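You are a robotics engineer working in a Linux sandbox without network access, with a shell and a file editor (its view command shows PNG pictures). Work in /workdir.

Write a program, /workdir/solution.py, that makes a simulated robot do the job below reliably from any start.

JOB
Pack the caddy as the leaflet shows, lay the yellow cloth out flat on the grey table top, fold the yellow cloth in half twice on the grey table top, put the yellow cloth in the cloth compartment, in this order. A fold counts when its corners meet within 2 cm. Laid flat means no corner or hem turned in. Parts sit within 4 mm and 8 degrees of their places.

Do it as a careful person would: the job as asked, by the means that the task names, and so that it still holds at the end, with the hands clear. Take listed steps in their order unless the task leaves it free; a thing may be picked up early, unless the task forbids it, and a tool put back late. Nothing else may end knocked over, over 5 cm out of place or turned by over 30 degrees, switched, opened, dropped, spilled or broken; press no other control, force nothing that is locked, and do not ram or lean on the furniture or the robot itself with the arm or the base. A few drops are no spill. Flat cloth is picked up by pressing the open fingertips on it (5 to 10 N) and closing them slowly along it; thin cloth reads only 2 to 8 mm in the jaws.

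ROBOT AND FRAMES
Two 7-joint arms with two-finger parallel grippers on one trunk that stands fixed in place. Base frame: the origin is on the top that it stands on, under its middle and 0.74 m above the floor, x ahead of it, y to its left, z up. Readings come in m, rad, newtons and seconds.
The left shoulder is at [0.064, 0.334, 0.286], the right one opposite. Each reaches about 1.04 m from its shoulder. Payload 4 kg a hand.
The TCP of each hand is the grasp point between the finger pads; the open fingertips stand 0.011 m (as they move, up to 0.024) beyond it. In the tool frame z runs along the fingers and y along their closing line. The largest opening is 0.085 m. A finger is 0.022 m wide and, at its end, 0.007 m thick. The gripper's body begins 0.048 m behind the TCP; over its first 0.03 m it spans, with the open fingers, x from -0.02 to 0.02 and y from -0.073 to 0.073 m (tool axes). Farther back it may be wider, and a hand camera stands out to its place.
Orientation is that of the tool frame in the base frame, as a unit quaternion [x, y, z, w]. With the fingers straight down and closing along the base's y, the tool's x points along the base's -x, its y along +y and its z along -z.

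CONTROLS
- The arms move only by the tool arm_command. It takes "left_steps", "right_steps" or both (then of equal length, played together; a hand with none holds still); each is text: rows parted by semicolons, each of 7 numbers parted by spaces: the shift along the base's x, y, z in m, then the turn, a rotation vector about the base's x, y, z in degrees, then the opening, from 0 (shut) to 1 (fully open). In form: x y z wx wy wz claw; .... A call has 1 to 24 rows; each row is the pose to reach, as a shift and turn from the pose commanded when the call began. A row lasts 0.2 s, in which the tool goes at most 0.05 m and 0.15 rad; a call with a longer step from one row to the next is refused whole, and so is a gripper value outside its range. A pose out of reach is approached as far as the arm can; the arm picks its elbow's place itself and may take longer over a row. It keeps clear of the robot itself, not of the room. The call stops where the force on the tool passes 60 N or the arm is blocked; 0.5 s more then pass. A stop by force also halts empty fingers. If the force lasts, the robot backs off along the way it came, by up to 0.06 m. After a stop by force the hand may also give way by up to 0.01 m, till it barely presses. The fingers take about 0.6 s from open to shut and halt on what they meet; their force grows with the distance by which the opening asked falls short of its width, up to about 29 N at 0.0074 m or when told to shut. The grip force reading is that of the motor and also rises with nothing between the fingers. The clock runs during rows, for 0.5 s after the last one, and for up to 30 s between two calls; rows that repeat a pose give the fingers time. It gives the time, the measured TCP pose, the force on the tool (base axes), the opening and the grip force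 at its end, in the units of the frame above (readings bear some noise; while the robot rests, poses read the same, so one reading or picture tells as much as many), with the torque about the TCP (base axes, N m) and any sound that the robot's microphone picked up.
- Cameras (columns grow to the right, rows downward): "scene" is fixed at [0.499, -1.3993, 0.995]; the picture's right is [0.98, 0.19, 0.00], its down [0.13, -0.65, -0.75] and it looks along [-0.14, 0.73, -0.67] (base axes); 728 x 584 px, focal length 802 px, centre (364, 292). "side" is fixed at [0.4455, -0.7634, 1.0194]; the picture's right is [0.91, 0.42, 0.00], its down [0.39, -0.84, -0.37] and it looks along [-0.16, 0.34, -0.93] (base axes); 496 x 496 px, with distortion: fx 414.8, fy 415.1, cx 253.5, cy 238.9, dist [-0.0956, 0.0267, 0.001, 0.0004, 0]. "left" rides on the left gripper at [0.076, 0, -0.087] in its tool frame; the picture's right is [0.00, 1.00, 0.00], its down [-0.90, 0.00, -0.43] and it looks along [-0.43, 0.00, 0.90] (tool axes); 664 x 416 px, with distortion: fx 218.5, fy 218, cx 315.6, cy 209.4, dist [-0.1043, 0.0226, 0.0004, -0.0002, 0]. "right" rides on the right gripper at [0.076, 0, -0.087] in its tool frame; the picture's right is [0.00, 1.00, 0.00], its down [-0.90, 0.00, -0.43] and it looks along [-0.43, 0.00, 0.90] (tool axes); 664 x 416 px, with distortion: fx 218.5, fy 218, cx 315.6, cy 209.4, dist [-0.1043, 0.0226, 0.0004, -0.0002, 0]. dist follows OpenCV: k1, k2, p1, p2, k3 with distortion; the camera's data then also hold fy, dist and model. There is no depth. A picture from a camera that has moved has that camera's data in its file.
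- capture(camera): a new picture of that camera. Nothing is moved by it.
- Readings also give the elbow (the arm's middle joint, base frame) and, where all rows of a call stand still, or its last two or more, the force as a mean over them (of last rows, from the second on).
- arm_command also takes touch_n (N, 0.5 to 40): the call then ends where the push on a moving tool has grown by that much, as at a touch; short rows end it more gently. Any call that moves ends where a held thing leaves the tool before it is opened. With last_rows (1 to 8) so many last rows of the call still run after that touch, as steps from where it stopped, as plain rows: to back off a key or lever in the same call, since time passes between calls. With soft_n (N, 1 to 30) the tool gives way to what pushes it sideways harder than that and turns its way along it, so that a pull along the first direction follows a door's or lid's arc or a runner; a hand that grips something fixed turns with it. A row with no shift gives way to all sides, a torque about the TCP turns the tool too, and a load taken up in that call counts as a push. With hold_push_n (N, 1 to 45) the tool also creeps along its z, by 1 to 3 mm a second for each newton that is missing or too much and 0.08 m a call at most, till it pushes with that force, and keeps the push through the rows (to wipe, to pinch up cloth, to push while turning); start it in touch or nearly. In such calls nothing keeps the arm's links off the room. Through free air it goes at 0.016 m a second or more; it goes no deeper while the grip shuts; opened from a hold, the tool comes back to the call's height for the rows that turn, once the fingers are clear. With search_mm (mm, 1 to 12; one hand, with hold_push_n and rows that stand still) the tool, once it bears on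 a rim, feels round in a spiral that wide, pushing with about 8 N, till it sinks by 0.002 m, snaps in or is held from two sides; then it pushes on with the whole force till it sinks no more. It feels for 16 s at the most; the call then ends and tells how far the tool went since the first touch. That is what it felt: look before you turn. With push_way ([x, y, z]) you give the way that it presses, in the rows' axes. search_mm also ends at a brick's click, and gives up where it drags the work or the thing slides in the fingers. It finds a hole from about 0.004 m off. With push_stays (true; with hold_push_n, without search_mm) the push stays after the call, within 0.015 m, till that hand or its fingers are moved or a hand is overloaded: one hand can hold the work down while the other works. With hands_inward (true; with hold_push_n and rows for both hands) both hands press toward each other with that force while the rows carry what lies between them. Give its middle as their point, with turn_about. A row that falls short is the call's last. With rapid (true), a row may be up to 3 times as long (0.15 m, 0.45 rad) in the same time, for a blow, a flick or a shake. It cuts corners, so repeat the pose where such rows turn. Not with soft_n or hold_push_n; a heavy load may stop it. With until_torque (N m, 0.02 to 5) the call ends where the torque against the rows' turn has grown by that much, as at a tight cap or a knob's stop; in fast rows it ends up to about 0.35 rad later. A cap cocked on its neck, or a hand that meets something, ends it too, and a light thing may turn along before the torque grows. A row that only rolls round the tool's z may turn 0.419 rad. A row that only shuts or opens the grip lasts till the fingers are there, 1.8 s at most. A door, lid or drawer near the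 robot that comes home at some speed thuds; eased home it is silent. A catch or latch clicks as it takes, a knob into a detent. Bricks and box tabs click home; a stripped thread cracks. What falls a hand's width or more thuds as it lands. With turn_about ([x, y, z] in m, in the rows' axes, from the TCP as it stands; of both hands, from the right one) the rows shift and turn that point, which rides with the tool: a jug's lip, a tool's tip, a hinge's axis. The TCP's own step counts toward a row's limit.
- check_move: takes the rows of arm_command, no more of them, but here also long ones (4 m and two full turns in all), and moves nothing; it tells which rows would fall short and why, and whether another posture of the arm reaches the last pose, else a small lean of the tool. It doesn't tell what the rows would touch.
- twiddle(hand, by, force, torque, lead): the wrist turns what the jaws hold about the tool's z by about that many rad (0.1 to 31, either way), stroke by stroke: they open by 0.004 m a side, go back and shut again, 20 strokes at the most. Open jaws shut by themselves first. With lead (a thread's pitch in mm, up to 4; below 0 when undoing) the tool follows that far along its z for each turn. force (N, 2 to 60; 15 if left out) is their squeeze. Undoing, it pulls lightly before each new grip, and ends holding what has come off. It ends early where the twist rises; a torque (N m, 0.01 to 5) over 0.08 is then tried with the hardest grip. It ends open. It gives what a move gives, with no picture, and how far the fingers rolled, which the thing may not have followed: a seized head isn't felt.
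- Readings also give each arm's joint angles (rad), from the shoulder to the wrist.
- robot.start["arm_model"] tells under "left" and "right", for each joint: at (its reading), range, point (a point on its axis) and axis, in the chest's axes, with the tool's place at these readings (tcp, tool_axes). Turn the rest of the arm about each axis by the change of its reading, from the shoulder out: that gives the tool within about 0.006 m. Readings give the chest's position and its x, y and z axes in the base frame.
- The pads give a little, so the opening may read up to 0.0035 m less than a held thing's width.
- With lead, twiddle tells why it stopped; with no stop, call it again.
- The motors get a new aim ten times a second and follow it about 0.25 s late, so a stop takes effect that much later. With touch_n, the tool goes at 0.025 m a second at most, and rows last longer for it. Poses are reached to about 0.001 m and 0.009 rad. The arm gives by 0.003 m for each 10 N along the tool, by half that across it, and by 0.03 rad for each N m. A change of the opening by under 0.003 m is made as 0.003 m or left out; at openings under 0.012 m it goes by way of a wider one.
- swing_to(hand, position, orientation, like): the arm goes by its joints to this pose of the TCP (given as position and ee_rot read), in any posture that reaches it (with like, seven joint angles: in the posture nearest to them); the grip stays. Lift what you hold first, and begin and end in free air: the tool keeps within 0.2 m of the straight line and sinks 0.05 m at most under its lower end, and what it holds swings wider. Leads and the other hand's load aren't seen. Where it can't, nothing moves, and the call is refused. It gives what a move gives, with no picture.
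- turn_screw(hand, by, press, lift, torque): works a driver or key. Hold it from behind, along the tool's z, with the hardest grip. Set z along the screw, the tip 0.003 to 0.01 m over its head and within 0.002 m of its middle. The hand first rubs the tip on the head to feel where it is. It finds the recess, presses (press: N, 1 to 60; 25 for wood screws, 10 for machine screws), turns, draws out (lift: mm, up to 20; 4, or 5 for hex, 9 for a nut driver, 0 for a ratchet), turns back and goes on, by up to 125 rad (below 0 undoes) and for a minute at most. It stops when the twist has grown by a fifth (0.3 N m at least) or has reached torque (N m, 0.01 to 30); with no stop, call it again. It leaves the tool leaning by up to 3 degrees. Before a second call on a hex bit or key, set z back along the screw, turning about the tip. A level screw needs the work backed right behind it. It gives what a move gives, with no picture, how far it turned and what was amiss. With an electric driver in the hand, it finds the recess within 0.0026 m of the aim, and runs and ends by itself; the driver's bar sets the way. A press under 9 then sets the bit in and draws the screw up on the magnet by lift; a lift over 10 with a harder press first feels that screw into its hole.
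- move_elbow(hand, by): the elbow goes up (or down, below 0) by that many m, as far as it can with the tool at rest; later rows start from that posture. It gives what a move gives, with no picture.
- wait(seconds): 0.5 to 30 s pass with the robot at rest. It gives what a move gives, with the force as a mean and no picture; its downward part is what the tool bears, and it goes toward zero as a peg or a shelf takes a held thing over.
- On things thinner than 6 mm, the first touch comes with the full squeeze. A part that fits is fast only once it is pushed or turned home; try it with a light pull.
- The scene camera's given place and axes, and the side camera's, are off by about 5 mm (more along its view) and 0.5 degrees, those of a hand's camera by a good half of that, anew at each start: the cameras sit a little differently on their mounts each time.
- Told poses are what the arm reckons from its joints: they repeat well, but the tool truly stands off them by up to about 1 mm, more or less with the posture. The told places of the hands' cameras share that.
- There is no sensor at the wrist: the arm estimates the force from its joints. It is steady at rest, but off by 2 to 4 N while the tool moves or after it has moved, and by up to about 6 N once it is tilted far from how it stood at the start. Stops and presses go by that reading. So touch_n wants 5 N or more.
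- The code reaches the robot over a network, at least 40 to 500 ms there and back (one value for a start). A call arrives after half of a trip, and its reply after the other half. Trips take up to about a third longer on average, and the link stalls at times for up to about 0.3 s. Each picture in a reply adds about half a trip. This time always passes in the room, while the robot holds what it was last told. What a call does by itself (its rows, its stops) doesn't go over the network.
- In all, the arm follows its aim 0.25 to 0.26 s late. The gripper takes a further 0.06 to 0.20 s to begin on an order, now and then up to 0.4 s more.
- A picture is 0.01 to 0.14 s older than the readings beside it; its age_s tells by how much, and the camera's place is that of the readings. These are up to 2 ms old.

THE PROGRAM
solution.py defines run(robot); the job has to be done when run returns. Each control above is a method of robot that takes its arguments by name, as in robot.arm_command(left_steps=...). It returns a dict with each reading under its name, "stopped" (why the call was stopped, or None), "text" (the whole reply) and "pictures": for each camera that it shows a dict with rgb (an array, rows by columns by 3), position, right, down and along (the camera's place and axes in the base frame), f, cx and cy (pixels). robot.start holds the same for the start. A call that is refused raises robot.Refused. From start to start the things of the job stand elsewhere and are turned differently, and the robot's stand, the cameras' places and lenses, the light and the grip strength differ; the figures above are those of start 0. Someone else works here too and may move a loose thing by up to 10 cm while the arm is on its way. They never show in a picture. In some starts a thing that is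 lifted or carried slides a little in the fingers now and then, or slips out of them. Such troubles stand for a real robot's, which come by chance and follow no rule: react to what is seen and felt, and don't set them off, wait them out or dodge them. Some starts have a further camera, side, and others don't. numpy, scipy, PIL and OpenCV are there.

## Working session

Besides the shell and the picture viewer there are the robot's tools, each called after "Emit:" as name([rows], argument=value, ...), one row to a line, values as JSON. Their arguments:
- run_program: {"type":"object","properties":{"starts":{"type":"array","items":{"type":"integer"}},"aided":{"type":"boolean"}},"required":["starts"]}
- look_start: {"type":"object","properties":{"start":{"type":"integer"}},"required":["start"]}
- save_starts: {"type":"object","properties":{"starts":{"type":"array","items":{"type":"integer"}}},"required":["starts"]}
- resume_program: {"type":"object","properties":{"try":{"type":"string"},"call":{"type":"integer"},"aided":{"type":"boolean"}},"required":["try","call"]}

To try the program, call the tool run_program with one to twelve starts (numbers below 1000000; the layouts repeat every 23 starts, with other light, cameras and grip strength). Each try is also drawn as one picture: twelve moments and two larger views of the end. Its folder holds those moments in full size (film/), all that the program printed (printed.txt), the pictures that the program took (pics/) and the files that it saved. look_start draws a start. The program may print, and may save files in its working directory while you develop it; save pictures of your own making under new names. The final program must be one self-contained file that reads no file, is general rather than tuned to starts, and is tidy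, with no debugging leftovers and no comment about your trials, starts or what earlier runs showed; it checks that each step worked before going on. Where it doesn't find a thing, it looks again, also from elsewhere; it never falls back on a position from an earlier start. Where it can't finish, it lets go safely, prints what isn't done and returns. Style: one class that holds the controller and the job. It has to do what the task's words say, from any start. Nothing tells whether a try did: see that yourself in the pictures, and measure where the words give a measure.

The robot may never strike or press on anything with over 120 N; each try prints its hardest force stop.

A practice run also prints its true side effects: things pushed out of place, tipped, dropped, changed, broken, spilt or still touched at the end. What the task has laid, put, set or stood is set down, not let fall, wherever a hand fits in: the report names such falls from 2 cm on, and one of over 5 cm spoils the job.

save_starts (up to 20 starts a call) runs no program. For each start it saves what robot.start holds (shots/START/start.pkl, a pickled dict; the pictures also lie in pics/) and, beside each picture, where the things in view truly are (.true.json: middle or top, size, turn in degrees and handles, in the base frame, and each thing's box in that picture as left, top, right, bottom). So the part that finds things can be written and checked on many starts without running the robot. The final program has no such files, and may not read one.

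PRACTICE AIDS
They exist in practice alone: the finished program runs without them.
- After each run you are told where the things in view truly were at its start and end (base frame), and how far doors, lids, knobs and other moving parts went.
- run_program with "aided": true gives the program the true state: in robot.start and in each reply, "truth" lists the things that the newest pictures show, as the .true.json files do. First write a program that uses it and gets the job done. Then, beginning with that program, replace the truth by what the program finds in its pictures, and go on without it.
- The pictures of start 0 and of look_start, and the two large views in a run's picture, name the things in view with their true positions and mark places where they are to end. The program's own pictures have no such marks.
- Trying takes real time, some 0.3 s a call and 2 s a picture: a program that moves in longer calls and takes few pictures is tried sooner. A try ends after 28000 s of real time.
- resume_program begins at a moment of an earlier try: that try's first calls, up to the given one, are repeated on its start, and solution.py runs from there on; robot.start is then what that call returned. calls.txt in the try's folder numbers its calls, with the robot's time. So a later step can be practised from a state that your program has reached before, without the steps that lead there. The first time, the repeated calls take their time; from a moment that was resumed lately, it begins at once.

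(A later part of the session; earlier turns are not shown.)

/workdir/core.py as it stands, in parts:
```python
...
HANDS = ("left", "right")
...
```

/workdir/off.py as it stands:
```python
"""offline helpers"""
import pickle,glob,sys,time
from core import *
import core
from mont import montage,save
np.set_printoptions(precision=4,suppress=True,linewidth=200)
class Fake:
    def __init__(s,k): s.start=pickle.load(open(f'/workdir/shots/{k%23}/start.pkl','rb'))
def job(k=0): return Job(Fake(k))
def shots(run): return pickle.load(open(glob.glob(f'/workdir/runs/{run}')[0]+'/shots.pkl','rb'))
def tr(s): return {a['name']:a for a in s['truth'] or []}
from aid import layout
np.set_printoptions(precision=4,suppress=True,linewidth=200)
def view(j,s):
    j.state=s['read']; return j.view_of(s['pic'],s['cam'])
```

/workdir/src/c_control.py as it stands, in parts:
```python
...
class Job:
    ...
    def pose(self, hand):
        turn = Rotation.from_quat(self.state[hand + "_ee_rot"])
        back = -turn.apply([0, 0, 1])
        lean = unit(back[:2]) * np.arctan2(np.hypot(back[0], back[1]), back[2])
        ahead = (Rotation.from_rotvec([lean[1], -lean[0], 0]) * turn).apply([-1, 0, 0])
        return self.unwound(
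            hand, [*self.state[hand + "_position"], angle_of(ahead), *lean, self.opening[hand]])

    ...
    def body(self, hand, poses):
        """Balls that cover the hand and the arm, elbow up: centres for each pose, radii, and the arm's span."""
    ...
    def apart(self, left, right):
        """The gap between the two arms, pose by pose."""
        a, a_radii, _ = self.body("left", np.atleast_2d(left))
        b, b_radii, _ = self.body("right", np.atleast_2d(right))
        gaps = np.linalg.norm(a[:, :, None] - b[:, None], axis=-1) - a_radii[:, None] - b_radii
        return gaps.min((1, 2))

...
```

```bash
cd /workdir; python3 sv.py 9 185 '041:S([3-9]|1)[01]?#' >/dev/null; python3 - <<'E'
import pickle,glob,re,subprocess
E
python3 sv.py 9 185 '041:S([3-9]|10|11)#'; grep -h -E 'stopped' runs/041*/log.txt | grep -v 'changed by' | cut -c1-240
```

```text
[150]  t=338 rt=9 l n=6 p=[0.3637, 0.1379, 0.3408] F=[-1.0, -0.9, -0.1] w=0.0 g=18.4 q=[0.4, -0.0, -0.6, 1.9, 0.6, 1.2, -1.5] ev=0.28 stopped in row 5 (left hand): the held thing left the tool; the commanded pose is now the measured o
[150]  t=338 rt=9 r n=6 p=[0.4244, -0.0399, 0.3386] F=[1.7, -1.5, -1.5] w=0.0024 g=18.7 q=[0.8, 0.4, 0.1, 1.3, -0.0, 1.5, 2.7] ev=-0.04 stopped in row 5 (left hand): the held thing left the tool; the commanded pose is now the measured o
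[151]  t=342 rt=24 l n=24 p=[0.2506, 0.1008, 0.2286] F=[0.4, 0.7, 1.2] w=0.0 g=18.3 q=[0.4, 0.0, -0.8, 2.2, 0.4, 0.9, -0.6] ev=0.28 stopped in row 19 (right hand): the force on the tool passed its limit at 60 N (the readings are fro
[151]  t=342 rt=24 r n=24 p=[0.2338, -0.0565, 0.2215] F=[1.0, -2.2, -0.4] w=0.0019 g=19.6 q=[1.4, 0.1, 0.4, 2.1, -0.0, 0.9, 0.2] ev=-0.15 stopped in row 19 (right hand): the force on the tool passed its limit at 60 N (the readings are fro
[171]  t=444 rt=6 l n=2 p=[0.3708, 0.0684, 0.0291] F=[-1.7, 1.6, 1.1] w=0.0 g=15.0 q=[1.0, 0.6, 0.2, 2.3, 0.3, -0.0, 2.4] ev=0.24 stopped in row 2 (left hand): the held thing left the tool; the commanded pose is now the measured o
[171]  t=444 rt=6 r n=2 p=[0.3205, -0.0961, 0.0268] F=[-0.9, -0.9, 1.5] w=0.002 g=24.2 q=[0.7, 0.6, -0.1, 2.2, 0.1, 0.4, -1.2] ev=0.05 stopped in row 2 (left hand): the held thing left the tool; the commanded pose is now the measured o
[209]  t=524 rt=4 l n=13 p=[0.1137, 0.2112, 0.3345] F=[-0.7, -0.8, 0.9] w=0.0016 g=36.8 q=[1.5, -0.4, 0.2, 2.1, 0.1, 1.5, 0.3] ev=0.40 stopped in row 2 (left hand): the arm was blocked (upper arm on something outside); the commanded po
[209]  t=524 rt=4 r n=13 p=[0.3077, 0.2034, 0.3403] F=[-0.8, -0.9, -2.1] w=0.002 g=37.0 q=[0.7, 0.4, -0.5, 1.4, 0.0, 1.0, 0.4] ev=-0.02 stopped in row 2 (left hand): the arm was blocked (upper arm on something outside); the commanded po
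[178]  t=453 rt=5 l n=2 p=[0.327, 0.1075, 0.0258] F=[1.7, 0.2, -0.3] w=0.0 g=7.3 q=[0.6, 0.6, -0.1, 2.2, 0.1, 0.3, -2.2] ev=0.31 stopped in row 2 (left hand): the held thing left the tool; the commanded pose is now the measured o
[178]  t=453 rt=5 r n=2 p=[0.1325, 0.1286, 0.0254] F=[0.0, 0.1, 2.0] w=0.002 g=20.7 q=[1.2, 0.8, -0.2, 1.8, 0.3, 0.6, -0.0] ev=0.07 stopped in row 2 (left hand): the held thing left the tool; the commanded pose is now the measured o
[71]  t=171 rt=9 l n=2 p=[0.1041, 0.133, 0.3333] F=[1.0, -0.8, 0.0] w=0.002 g=32.8 q=[1.6, -0.4, 0.2, 2.1, 0.0, 1.3, 0.2] ev=0.39 stopped in row 2 (left hand): the arm was blocked (upper arm on something outside); the commanded po
[71]  t=171 rt=9 r n=2 p=[0.3116, 0.1337, 0.3395] F=[-1.0, 0.3, -0.6] w=0.002 g=29.9 q=[1.2, 0.5, 0.0, 1.1, 0.1, 1.5, 1.7] ev=0.00 stopped in row 2 (left hand): the arm was blocked (upper arm on something outside); the commanded po
[93]  t=223 rt=13 l n=22 p=[0.2353, 0.1299, 0.3383] F=[1.0, -0.2, 0.4] w=0.0004 g=0.0 q=[0.7, -0.1, -0.2, 1.8, -0.0, 1.4, -0.8] ev=0.28 stopped in row 14 (left hand): the held thing left the tool; the commanded pose is now the measured 
[93]  t=223 rt=13 r n=22 p=[0.2348, -0.1293, 0.3379] F=[0.8, 0.4, -1.2] w=0.0013 g=33.2 q=[1.0, -0.1, 0.1, 1.9, 0.0, 1.4, 2.3] ev=-0.23 stopped in row 14 (left hand): the held thing left the tool; the commanded pose is now the measured 
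[182]  t=442 rt=9 l n=19 p=[0.3479, -0.0542, 0.3386] F=[1.4, -0.4, -0.4] w=0.0 g=0.0 q=[0.7, 0.4, -0.4, 1.2, 0.2, 1.5, 0.5] ev=0.30 stopped in row 13 (left hand): the held thing left the tool; the commanded pose is now the measured 
[182]  t=442 rt=9 r n=19 p=[0.1131, -0.0554, 0.3383] F=[1.2, -0.6, -0.3] w=0.0016 g=42.7 q=[1.2, -0.1, -0.2, 1.8, -0.0, 1.4, 0.2] ev=-0.21 stopped in row 13 (left hand): the held thing left the tool; the commanded pose is now the measured 
[106]  t=240 rt=4 l n=2 p=[0.1204, -0.0571, 0.0278] F=[-1.6, 1.0, 0.1] w=0.0 g=17.4 q=[1.2, 0.8, -0.4, 1.9, 0.4, 0.7, -0.2] ev=0.17 stopped in row 2 (left hand): the held thing left the tool; the commanded pose is now the measured o
[106]  t=240 rt=4 r n=2 p=[0.3283, -0.0511, 0.0267] F=[0.2, 1.2, -0.1] w=0.0017 g=17.4 q=[0.5, 0.7, -0.3, 2.1, 0.2, 0.3, 1.0] ev=0.05 stopped in row 2 (left hand): the held thing left the tool; the commanded pose is now the measured o
[135]  t=305 rt=4 l n=2 p=[0.3095, 0.0965, 0.0264] F=[1.9, -0.5, -0.1] w=0.0 g=6.6 q=[0.8, 0.6, 0.1, 2.2, -0.1, 0.3, -2.3] ev=0.28 stopped in row 2 (left hand): the held thing left the tool; the commanded pose is now the measured o
[135]  t=305 rt=4 r n=2 p=[0.0938, 0.0795, 0.0255] F=[-1.3, 1.7, 0.3] w=0.0 g=12.0 q=[1.4, 0.7, -0.2, 2.0, 0.3, 0.5, -0.0] ev=0.04 stopped in row 2 (left hand): the held thing left the tool; the commanded pose is now the measured o
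[188]  t=434 rt=12 l n=21 p=[0.0907, -0.0333, 0.3399] F=[0.2, -1.7, 1.1] w=0.0 g=19.4 q=[0.4, -0.1, -0.9, 1.8, -0.2, 1.1, 0.7] ev=0.27 stopped in row 10 (left hand): the held thing left the tool; the commanded pose is now the measured 
[188]  t=434 rt=12 r n=21 p=[0.3232, -0.105, 0.3385] F=[-1.1, 1.4, 0.2] w=0.002 g=11.3 q=[0.6, 0.1, -0.1, 1.7, 0.0, 1.4, 0.6] ev=-0.15 stopped in row 10 (left hand): the held thing left the tool; the commanded pose is now the measured 
[202]  t=463 rt=2 r n=8 p=[0.2176, -0.0065, 0.3421] F=[1.3, -1.8, 0.2] w=0.0853 g=0.0 q=[1.2, 0.2, 0.0, 1.5, 0.0, 1.6, -1.9] ev=-0.11 stopped in row 2 (left hand): the force on the tool passed its limit at 64 N (the readings are from 
[93]  t=238 rt=3 r n=16 p=[0.2856, 0.0342, 0.3321] F=[0.7, -2.1, -0.8] w=0.0851 g=0.1 q=[1.2, 0.3, 0.2, 1.5, 0.1, 1.4, -0.8] ev=-0.08 stopped in row 10 (left hand): the arm was blocked (hand on the other arm); the commanded pose is no
[115]  t=251 rt=11 l n=22 p=[0.2789, 0.0333, 0.3388] F=[-1.6, 2.0, -0.6] w=0.0017 g=19.3 q=[0.5, 0.2, -0.5, 1.6, 0.1, 1.4, 2.2] ev=0.30 stopped in row 12 (right hand): the held thing left the tool; the commanded pose is now the measured
[115]  t=251 rt=11 r n=22 p=[0.215, -0.2044, 0.3385] F=[-0.9, -0.4, -2.1] w=0.0 g=6.2 q=[0.7, -0.3, 0.0, 2.0, 0.0, 1.4, -1.0] ev=-0.30 stopped in row 12 (right hand): the held thing left the tool; the commanded pose is now the measured
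```

View /workdir/v/a.png

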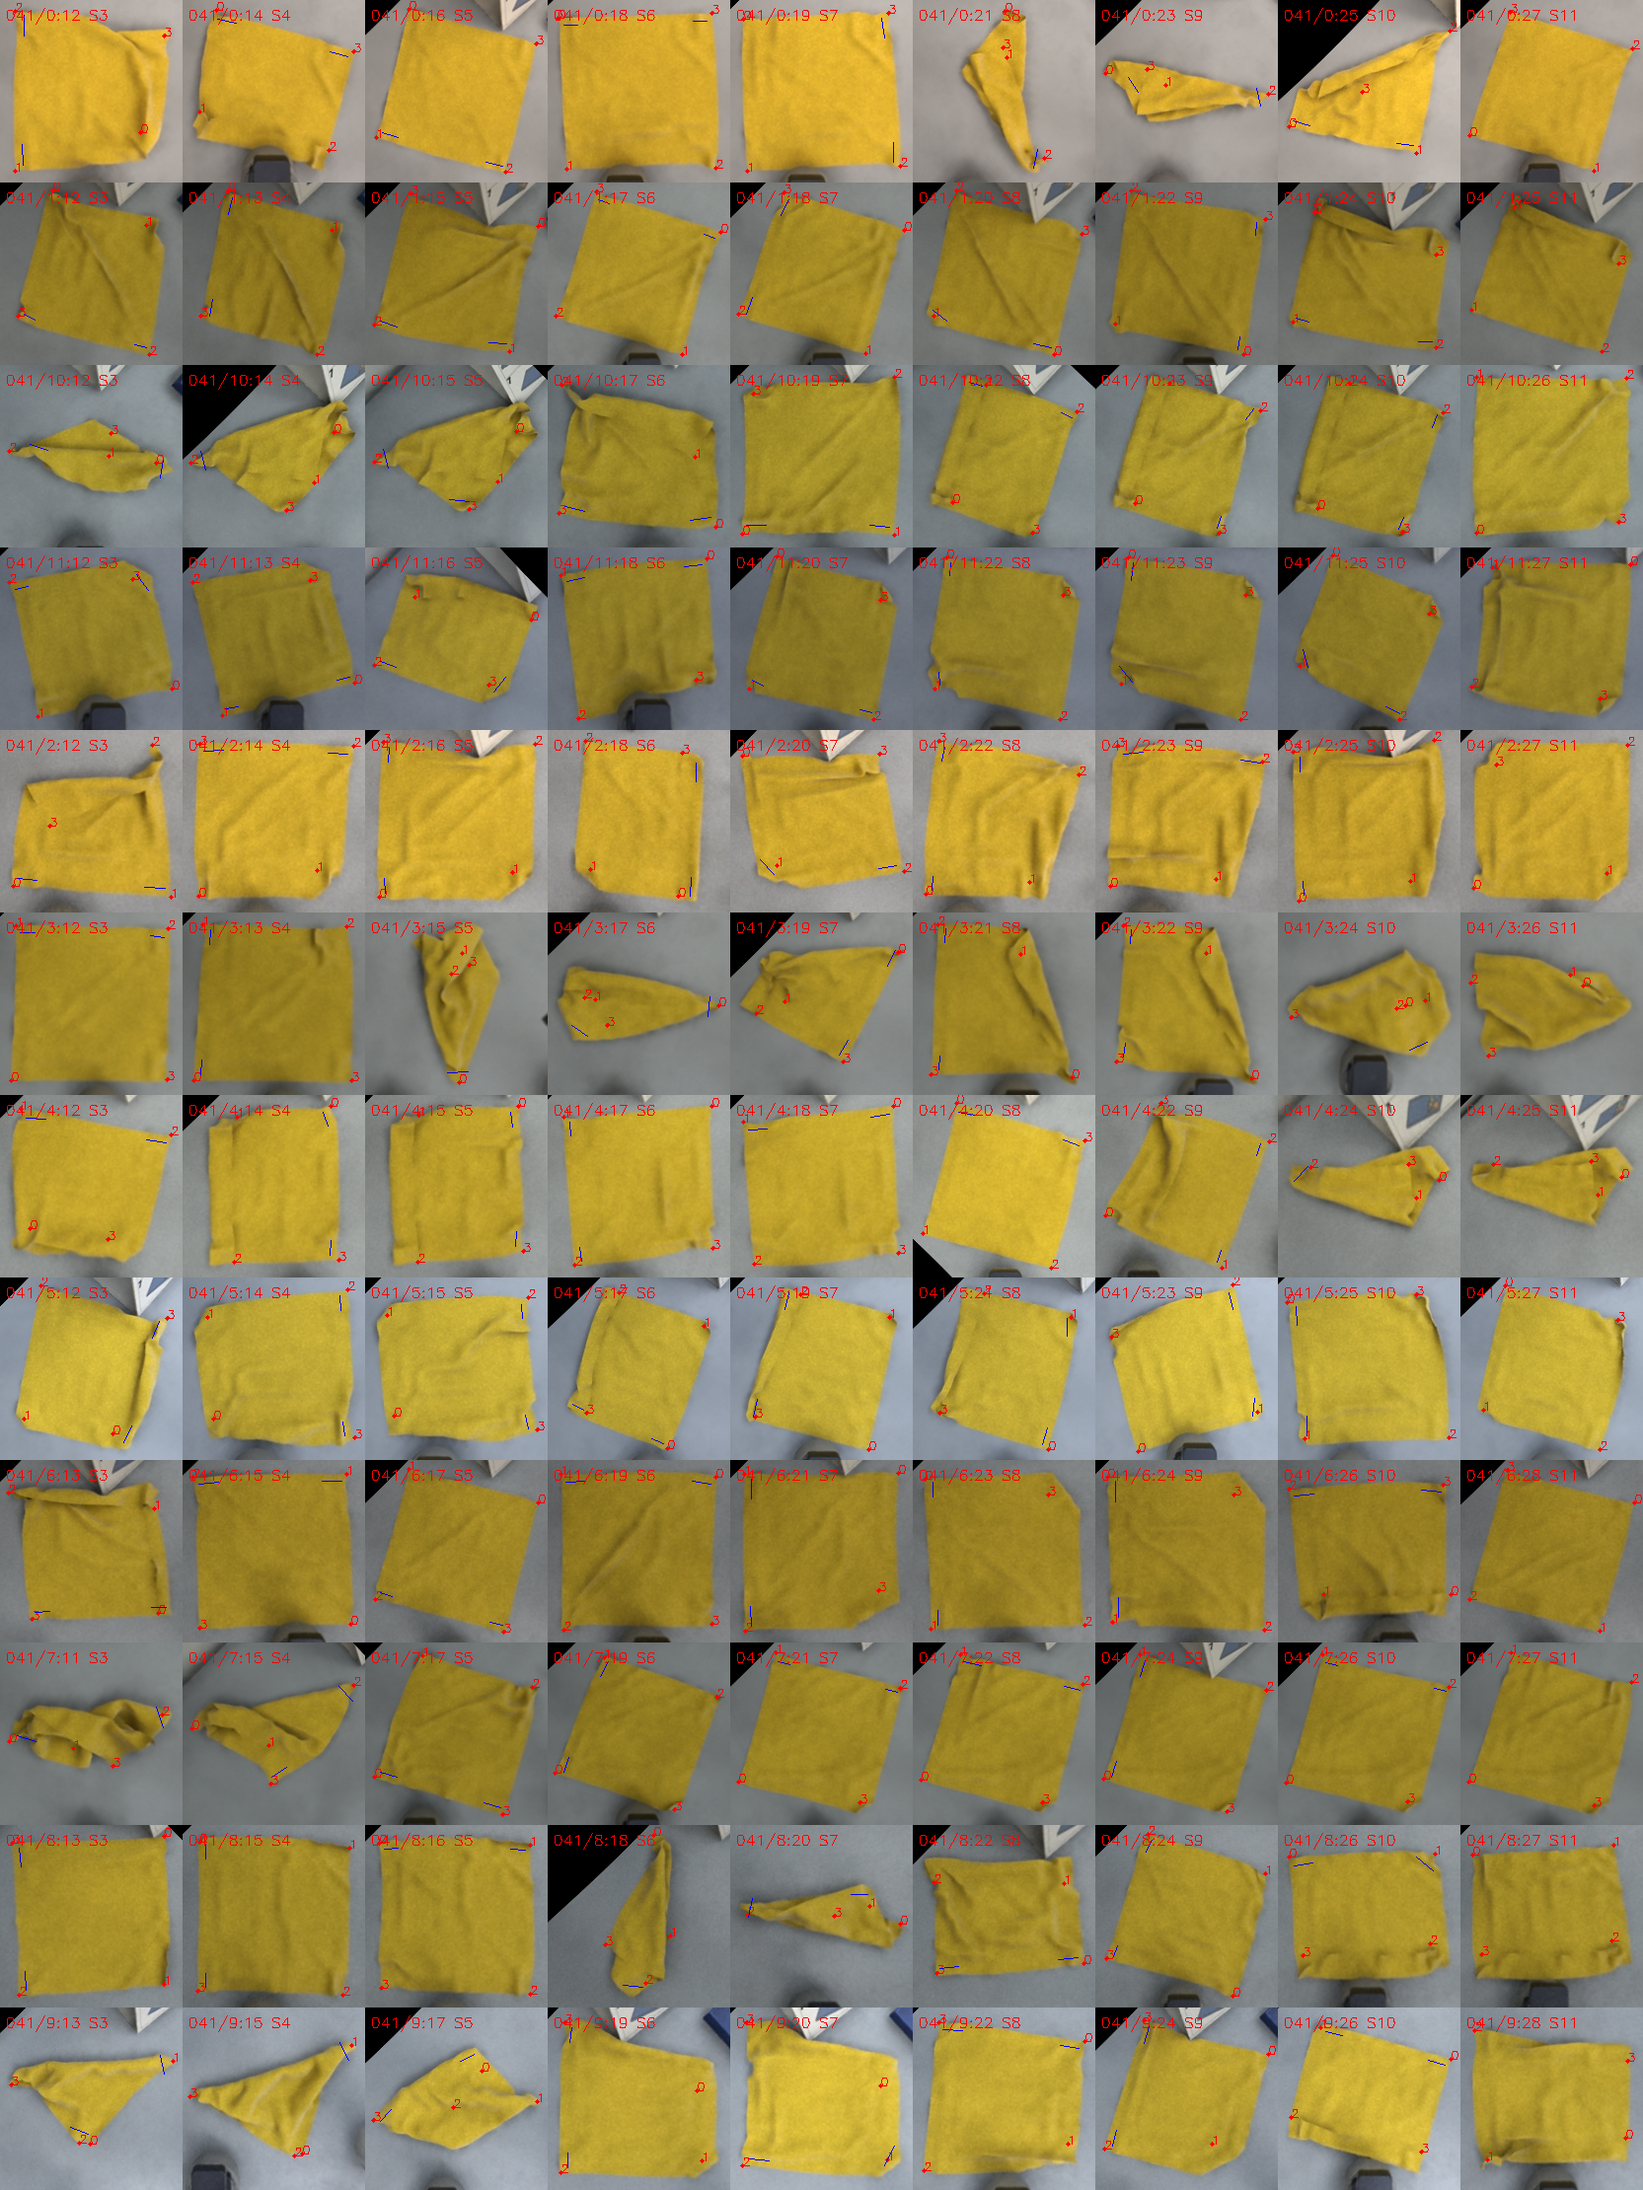

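```bash
cd /workdir && for k in 0 4 5 6 7 11 2; do grep -l -E 'passed its limit|blocked' runs/041_start$k/log.txt; done; f() { grep -E -B$3 -A1 "^\[$2\]" runs/041_start$1/log.txt | cut -c1-150; echo; }; f 4 202 8; grep -l 'hand on the other arm' runs/041*/log.txt; grep -h -B7 'hand on the other arm' runs/041*/log.txt | cut -c1-150; sed -n '/def viewpoint/,/^    def survey/p;/def views_round/,/^$/p' src/*.py | head -80
```

```text
runs/041_start0/log.txt
runs/041_start4/log.txt
runs/041_start7/log.txt
runs/041_start2/log.txt
[195]  t=450 rt=11 r n=3 p=[0.3375, 0.1388, 0.0309] F=[-0.5, -0.5, -0.6] w=0.0401 g=0.0 q=[1.0, 0.9, -0.1, 1.5, 0.1, 0.8, 0.5] ev=0.12 
[196]  t=451 rt=3 l n=2 p=[0.1036, 0.1307, 0.1101] F=[-0.8, 0.6, 0.4] w=0.0401 g=0.1 q=[0.8, 0.5, -0.8, 2.3, 0.4, 0.9, -0.3] ev=0.27 
[196]  t=451 rt=3 r n=2 p=[0.3364, 0.137, 0.1057] F=[-1.1, 1.0, -0.3] w=0.0401 g=0.0 q=[1.0, 0.8, -0.1, 1.4, 0.1, 1.0, 0.5] ev=0.09 
[197]  t=452 rt=1 r n=1 p=[0.3366, 0.1375, 0.1109] F=[-0.6, 0.4, -1.9] w=0.0401 g=0.1 q=[1.0, 0.7, -0.1, 1.4, 0.1, 1.0, 0.5] ev=0.09 
[198]  t=454 rt=3 l n=10 p=[0.2291, 0.133, 0.2737] F=[-1.1, -0.7, 0.1] w=0.0401 g=0.1 q=[0.2, 0.0, -0.8, 2.0, 0.1, 1.2, 0.5] ev=0.28 
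[199]  t=457 rt=4 r n=13 p=[0.2644, -0.0009, 0.3143] F=[40.9, 8.6, -22.0] w=0.0789 g=0.0 q=[1.0, 0.2, -0.0, 1.6, 0.0, 1.4, -0.3] ev=-0.10 
[200]  t=461 rt=4 r n=13 p=[0.2069, -0.0022, 0.3348] F=[30.5, -17.0, -28.6] w=0.0816 g=0.2 q=[1.2, 0.2, 0.0, 1.6, 0.0, 1.5, -1.9] ev=-0.12 
[201]  t=462 rt=3 r n=16 p=[0.2103, -0.0003, 0.3348] F=[26.1, -19.7, -27.8] w=0.0813 g=0.1 q=[1.2, 0.2, 0.0, 1.6, 0.0, 1.5, -1.9] ev=-0.12 
[202]  t=463 rt=2 r n=8 p=[0.2176, -0.0065, 0.3421] F=[1.3, -1.8, 0.2] w=0.0853 g=0.0 q=[1.2, 0.2, 0.0, 1.5, 0.0, 1.6, -1.9] ev=-0.11 stopped in row 2
[203]  t=466 rt=4 r n=9 p=[0.216, 0.0109, 0.3393] F=[-7.9, -13.8, -0.5] w=0.0853 g=0.0 q=[1.3, 0.1, 0.1, 1.6, 0.0, 1.4, -2.7] ev=-0.14 

runs/041_start7/log.txt
[87]  t=223 rt=10 r n=8 p=[0.3632, -0.0803, 0.0223] F=[1.1, -3.1, 3.9] w=0.04 g=0.1 q=[0.6, 0.7, -0.2, 2.0, 0.3, 0.4, 1.1] ev=0.06 
[88]  t=224 rt=4 l n=2 p=[0.2852, 0.2088, 0.1091] F=[-1.9, 0.0, -0.7] w=0.04 g=0.2 q=[0.2, 0.3, -0.4, 2.4, 0.2, 0.5, 2.6] ev=0.34 
[88]  t=224 rt=4 r n=2 p=[0.3625, -0.0804, 0.1096] F=[0.3, -3.0, 2.1] w=0.04 g=0.1 q=[0.5, 0.5, -0.3, 2.0, 0.2, 0.7, 1.1] ev=-0.01 
[89]  t=229 rt=4 l n=16 p=[0.3, 0.1662, 0.3604] F=[-1.7, -1.5, -0.7] w=0.04 g=0.0 q=[0.2, -0.0, -0.3, 1.7, -0.0, 1.5, 0.9] ev=0.27 
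[90]  t=233 rt=4 r n=14 p=[0.1759, 0.008, 0.3401] F=[-0.5, -1.9, 0.7] w=0.0851 g=0.0 q=[1.3, 0.1, 0.0, 1.6, -0.0, 1.4, -0.4] ev=-0.15 
[91] cap 13 right S4 ([[0.285, 0.242, 0.001], [0.251, 0.088, 0.001], [0.372, -0.08, 0.012], [0.174, 0.085, 0.004]], 0.42)
[92]  t=236 rt=2 r n=5 p=[0.2695, 0.0564, 0.3368] F=[-25.3, -8.2, -5.1] w=0.0851 g=0.0 q=[1.1, 0.3, 0.1, 1.4, 0.0, 1.4, -0.3] ev=-0.08 
[93]  t=238 rt=3 r n=16 p=[0.2856, 0.0342, 0.3321] F=[0.7, -2.1, -0.8] w=0.0851 g=0.1 q=[1.2, 0.3, 0.2, 1.5, 0.1, 1.4, -0.8] ev=-0.08 stopped in row 1
    def viewpoint(self, hand, target, height, yaw):
        """The pose from which a hand's camera has a spot on the table in the clear part of its picture."""
        place = np.asarray(target) + heading(yaw) * (0.076 - 0.14 * (height + 0.087))
        return self.unwound(hand, [*place, height, yaw, 0, 0, OPEN])

    # ---- Leaflet and caddy ----

    def find_leaflet(self, views, near=None):
        """Place the leaflet by the lower and left edges of its face. Tells whether it was seen."""
        along = np.linspace(0.01, 0.4, 14)
        slope = np.linspace(0.01, 0.16, 10)

        def rim(inset):
            spots = np.r_[np.c_[along, np.full(14, inset)], np.c_[np.full(10, inset), slope]]
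            rise = np.maximum(spots[:, 1], 0)
            return np.c_[spots[:, 0], spots[:, 1] - rise * (1 - np.sin(LEAFLET_LEAN)),
                         rise * np.cos(LEAFLET_LEAN)]

        spots = np.r_[rim(0.007), rim(-0.007)]
        signs = np.repeat((1, -1), len(spots) // 2) / len(spots)

        def score(frames):
            axes = heading(frames[:, 2]).T[:, None]
            flat = frames[:, None, :2] + spots[:, :1] * axes + spots[:, 1:2] * axes[..., ::-1] * (-1, 1)
            points = np.dstack([flat, np.broadcast_to(spots[:, 2], flat.shape[:2])])
            return sum(self.sample(view, self.evidence(view, "paper"), points) @ signs for view in views)

        if near is None:
            shifts = np.array(list(itertools.product(np.arange(-0.5, 0.2, 0.008), np.arange(0.06, 0.36, 0.008))))
            corners = placed(np.array([*self.caddy[:2], WALL[0] - np.pi / 2]), shifts)
            frames = [level(corners, WALL[0] - np.pi / 2 + turn) for turn in np.arange(-0.3, 0.31, 0.04)]
            near = np.concatenate(frames)[np.concatenate([score(group) for group in frames]).argmax()]
        frame, value = climb(lambda trial: score(trial[None])[0], near, (0.004, 0.004, 0.02), 2)
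        if value > 0.3:
            self.leaflet = frame
        return value > 0.3

    def room_distance(self, points):
        """How far points are from the leaning leaflet and from the wall behind it."""
        edge = heading(self.leaflet[2])
        offset, height = points[..., :2] - self.leaflet[:2], points[..., 2]
        along, back = offset @ edge, offset @ across(edge)
        beyond = np.stack([
            np.maximum(-along, along - LEAFLET_SIZE[0]),
            np.maximum(height * np.sin(LEAFLET_LEAN) - back * np.cos(LEAFLET_LEAN),
                       back - LEAFLET_SIZE[1]),
            height - LEAFLET_SIZE[2]], -1)
        return np.minimum(from_box(beyond), WALL[1] - points[..., :2] @ heading(WALL[0]))

    def in_caddy(self, points):
        """Points on the table in the caddy's own axes."""
        axis = heading(self.caddy[2])
        return (points - self.caddy[:2]) @ np.c_[axis, across(axis)]

    def seat(self, name, frame=None):
        """Where a part's foot is once it is packed."""
        return level(placed(self.caddy if frame is None else frame, PARTS[name].hole[:2]), CADDY_FLOOR)

    def parts_over_caddy(self, held, frame=None):
        return [*held, *((name, self.seat(name, frame), UP) for name in self.packed)]

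    def match_caddy(self, view, held, middle, reach, yaws, cell):
        """The caddy's frame that best fits the blue and the foam in a picture, and the share that fits."""
        half = int(0.21 / cell)
        span = np.arange(-half - int(reach / cell), half + int(reach / cell) + 1) * cell
        grid = np.dstack(np.meshgrid(span, span, indexing="ij"))
        shown = 1 - self.covered(view, self.parts_over_caddy(held))
        *maps, visible = (self.sample(view, image * shown, level(grid + middle, FOAM_TOP)) for image in (
            self.evidence(view, "blue"), self.evidence(view, "foam"), view["free"]))
        window = grid[len(span) // 2 - half:len(span) // 2 + half + 1,
                      len(span) // 2 - half:len(span) // 2 + half + 1]
        best = (-np.inf, None)
        for yaw in yaws:
            local = window @ np.c_[heading(yaw), across(heading(yaw))]
            beyond = (np.abs(local) - CADDY_SIZE[:2] / 2).max(-1)
            foam = (beyond < -0.004) & (local[..., 0] > FOAM_FROM)
            holes = np.any([np.linalg.norm(local - part.hole[:2], axis=-1) < part.hole[2]
                            for part in PARTS.values()], 0)
            ring = (beyond > 0) & (beyond < 0.02)
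            patterns = [1.0 * ((beyond < 0) & ~foam) - ring - (foam & ~holes),
```

```bash
cd /workdir && grep -n -A22 'def views_round' src/f_pack.py; cat > t16.py <<'E'
from off import *
import glob
J=job()
# exact states: the reading stored with a shot
S=shots('041_start7')
for i in (13,14):
    J.state=S[i]['read']; J.opening={h:J.state[h+'_width'] for h in HANDS}
    L,R=J.pose('left'),J.pose('right'); a,ar,_=J.body('left',L[None]); b,br,_=J.body('right',R[None])
    G=np.linalg.norm(a[0][:,None]-b[0],axis=-1)-ar[:,None]-br; k=np.unravel_index(G.argmin(),G.shape)
    print(L.round(3),R.round(3),G.min().round(3),k,J.state['right_wrist_force'],J.state['left_wrist_force'],J.state['left_elbow'],J.state['right_elbow'])
S=shots('041_start4')
for s in S[-3:]:
    J.state=s['read']; L,R=J.pose('left'),J.pose('right'); print(s['n'],L.round(3),R.round(3),J.apart(L,R).round(3),J.state['right_wrist_force'])
E
python3 t16.py; grep -E '^\[(14[6-9]|15[0-2])\]' runs/041_start0/log.txt | cut -c1-420; grep -E '^\[(9[2-6])\]' runs/041_start7/log.txt | cut -c1-160;  grep -E '^\[(20[2-9])\]' runs/041_start4/log.txt | cut -c1-160
```

```text
12:    def views_round(self, spot, height):
13-        """Pictures of a spot from one side after another."""
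14-        for turn in (225, 135, 45, 315, 180, 90):
15-            poses = [self.viewpoint("right", spot, height + lift, np.radians(turn)) for lift in (0, 0.03, 0.06, 0.1)]
16-            pose = next((pose for pose in poses if self.slack("right", pose)[0] > 0.02), None)
17-            if pose is not None and self.travel({"right": pose}):
18-                yield self.look()
19-
20-    def survey(self):
21-        """Find the caddy, the leaflet and the parts, and learn how the right camera sits."""
22-        self.rise(HANDS, LOOK_HEIGHT)
23-        self.travel({hand: self.home(hand) for hand in HANDS})
24-        views = []
25-        for view in self.lookouts():
26-            views.append(view)
27-            if self.caddy is None:
28-                self.caddy = self.find_caddy(view)
29-            if self.caddy is not None and len(views) > 1 and self.find_leaflet(views):
30-                break
31-        else:
32-            raise Unfinished("the caddy and the leaflet were not found")
33-        for view in views[::-1]:
34-            self.note_parts(view)
[ 0.3    0.166  0.36   1.7   -0.003 -0.     0.04 ] [ 0.176  0.008  0.34   3.929  0.001 -0.002  0.085] 0.033 (np.int64(14), np.int64(14)) [-0.5, -1.9, 0.7] [-1.8, -1.4, -0.9] [0.0401, 0.3412, 0.706] [0.0799, -0.2869, 0.704]
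[ 0.349  0.127  0.365  1.676 -0.029  0.018  0.04 ] [ 0.21  -0.014  0.339  3.926  0.023  0.018  0.085] 0.027 (np.int64(15), np.int64(15)) [-0.8, -2.7, -1.0] [-0.9, 0.6, -0.3] [0.0941, 0.326, 0.7051] [0.085, -0.2869, 0.7041]
191 [ 0.103 -0.051  0.341  1.545  0.002  0.15   0.04 ] [ 0.337 -0.055  0.34   4.777  0.006  0.     0.085] [0.091] [-1.7, 0.4, -0.8]
204 [ 0.231  0.127  0.28   1.642 -0.08   0.072  0.04 ] [ 0.216  0.011  0.339  1.588 -0.045 -0.023  0.085] [-0.02] [-7.9, -13.8, -0.5]
211 [ 0.3    0.165  0.36   1.697 -0.001 -0.004  0.04 ] [ 0.332 -0.014  0.341  3.921  0.001 -0.002  0.085] [0.019] [-1.0, 2.8, -1.3]
[146]  t=328 rt=5 l n=2 p=[0.2843, -0.1458, 0.0254] F=[-0.3, -1.5, 1.9] w=0.0011 g=27.6 q=[1.0, 0.9, -0.3, 1.6, 0.3, 0.8, 0.0] ev=0.23 
[146]  t=328 rt=5 r n=2 p=[0.0932, -0.1568, 0.028] F=[2.3, 0.1, 0.3] w=0.0019 g=18.7 q=[1.3, 0.6, -0.2, 2.4, 0.3, 0.4, -0.2] ev=0.02 
[147]  t=332 rt=20 l n=16 p=[0.2857, 0.0134, 0.3383] F=[-0.2, -0.8, 0.5] w=0.0011 g=26.4 q=[0.6, 0.2, -0.4, 1.5, 0.1, 1.4, 0.1] ev=0.29 
[147]  t=332 rt=20 r n=16 p=[0.1114, -0.0559, 0.3386] F=[-0.2, -1.6, -0.6] w=0.0019 g=19.3 q=[1.0, -0.1, -0.3, 1.8, -0.0, 1.4, 0.5] ev=-0.22 
[148]  t=336 rt=19 l n=15 p=[0.2282, 0.1018, 0.3408] F=[-0.2, -1.0, 1.0] w=0.0003 g=24.8 q=[0.5, -0.1, -0.8, 1.9, 0.4, 1.4, -1.8] ev=0.27 
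[148]  t=336 rt=19 r n=15 p=[0.2878, -0.0768, 0.3389] F=[0.9, -1.4, -2.2] w=0.0024 g=19.2 q=[0.9, 0.1, 0.0, 1.7, 0.0, 1.4, 2.5] ev=-0.16 
[149] cap 20 scene hang ([[0.231, 0.099, 0.041], [0.303, -0.133, 0.106], [0.302, -0.074, 0.308], [0.239, 0.133, 0.297]], 0.15)
[150]  t=338 rt=9 l n=6 p=[0.3637, 0.1379, 0.3408] F=[-1.0, -0.9, -0.1] w=0.0 g=18.4 q=[0.4, -0.0, -0.6, 1.9, 0.6, 1.2, -1.5] ev=0.28 stopped in row 5 (left hand): the held thing left the tool; the commanded pose is now the measured o
[150]  t=338 rt=9 r n=6 p=[0.4244, -0.0399, 0.3386] F=[1.7, -1.5, -1.5] w=0.0024 g=18.7 q=[0.8, 0.4, 0.1, 1.3, -0.0, 1.5, 2.7] ev=-0.04 stopped in row 5 (left hand): the held thing left the tool; the commanded pose is now the measured o
[151]  t=342 rt=24 l n=24 p=[0.2506, 0.1008, 0.2286] F=[0.4, 0.7, 1.2] w=0.0 g=18.3 q=[0.4, 0.0, -0.8, 2.2, 0.4, 0.9, -0.6] ev=0.28 stopped in row 19 (right hand): the force on the tool passed its limit at 60 N (the readings are fro
[151]  t=342 rt=24 r n=24 p=[0.2338, -0.0565, 0.2215] F=[1.0, -2.2, -0.4] w=0.0019 g=19.6 q=[1.4, 0.1, 0.4, 2.1, -0.0, 0.9, 0.2] ev=-0.15 stopped in row 19 (right hand): the force on the tool passed its limit at 60 N (the readings are fro
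[152]  t=347 rt=26 l n=20 p=[0.3311, 0.131, 0.2433] F=[-0.5, -0.6, -0.4] w=0.0 g=18.4 q=[0.4, 0.1, -0.6, 2.0, 0.5, 1.0, -1.6] ev=0.30 
[152]  t=347 rt=26 r n=20 p=[0.387, -0.051, 0.2413] F=[2.3, -2.0, 0.5] w=0.0019 g=18.5 q=[0.8, 0.3, 0.2, 1.7, -0.1, 1.1, 2.7] ev=-0.05 
[92]  t=236 rt=2 r n=5 p=[0.2695, 0.0564, 0.3368] F=[-25.3, -8.2, -5.1] w=0.0851 g=0.0 q=[1.1, 0.3, 0.1, 1.4, 0.0, 1.4, -0.3] ev=-0.08 
[93]  t=238 rt=3 r n=16 p=[0.2856, 0.0342, 0.3321] F=[0.7, -2.1, -0.8] w=0.0851 g=0.1 q=[1.2, 0.3, 0.2, 1.5, 0.1, 1.4, -0.8] ev=-0.08 stopped in row 10 (left ha
[94]  t=240 rt=3 r n=19 p=[0.2895, 0.0269, 0.3335] F=[-7.1, -2.0, 0.8] w=0.0851 g=0.1 q=[1.2, 0.3, 0.1, 1.5, 0.1, 1.4, -0.6] ev=-0.08 
[95]  t=241 rt=1 r n=6 p=[0.2896, 0.0278, 0.3334] F=[-6.6, -2.4, 0.5] w=0.0851 g=0.0 q=[1.2, 0.3, 0.1, 1.5, 0.1, 1.4, -0.6] ev=-0.08 
[96]  t=243 rt=3 r n=17 p=[0.2896, 0.0279, 0.3334] F=[-6.5, -2.5, 0.7] w=0.0851 g=0.1 q=[1.2, 0.3, 0.1, 1.5, 0.1, 1.4, -0.6] ev=-0.08 
[202]  t=463 rt=2 r n=8 p=[0.2176, -0.0065, 0.3421] F=[1.3, -1.8, 0.2] w=0.0853 g=0.0 q=[1.2, 0.2, 0.0, 1.5, 0.0, 1.6, -1.9] ev=-0.11 stopped in row 2 (left han
[203]  t=466 rt=4 r n=9 p=[0.216, 0.0109, 0.3393] F=[-7.9, -13.8, -0.5] w=0.0853 g=0.0 q=[1.3, 0.1, 0.1, 1.6, 0.0, 1.4, -2.7] ev=-0.14 
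[204] cap 24 right S10 ([[0.338, -0.125, 0.001], [0.304, -0.081, 0.006], [0.362, 0.121, 0.005], [0.369, -0.066, 0.012]], 0.33)
[205]  t=468 rt=2 l n=5 p=[0.2959, 0.164, 0.3602] F=[-2.3, -0.2, -0.2] w=0.0401 g=0.2 q=[0.1, -0.0, -0.6, 1.7, 0.0, 1.5, 0.8] ev=0.27 
[206] swing t=470 rt=2 l n=1 p=[0.2958, 0.1642, 0.3603] F=[-2.4, -0.2, 0.0] w=0.0401 g=0.0 q=[0.5, -0.0, -0.2, 1.7, 0.1, 1.5, 0.8] ev=0.28 
[207]  t=475 rt=5 r n=21 p=[0.3208, 0.1129, 0.1433] F=[-3.0, -0.1, 1.7] w=0.0439 g=0.0 q=[1.0, 0.5, -0.1, 1.9, 0.3, 0.5, -0.8] ev=0.00 
[208]  t=477 rt=2 r n=3 p=[0.3208, 0.1128, 0.1436] F=[-2.2, -0.3, 0.3] w=0.0401 g=0.1 q=[1.0, 0.5, -0.2, 1.9, 0.3, 0.5, -0.8] ev=0.00 
[209]  t=478 rt=2 l n=3 p=[0.2997, 0.1655, 0.3602] F=[-2.3, -1.3, 1.8] w=0.0401 g=0.1 q=[0.5, -0.0, -0.1, 1.7, -0.0, 1.5, 0.9] ev=0.27 
```

```bash
cd /workdir && python3 sv.py 5 330 '041/7:S(6|9|10)#' '041/11:S(3|5|7)#' '041/2:S(4|6|11)#' '041/5:S(9|11)#' '041/8:S(3|4|9)#' '041/1:S(6|9)#' '041/0:S(6|11)#' '041/6:S(4|5)#'
```

```text
(no output)
```

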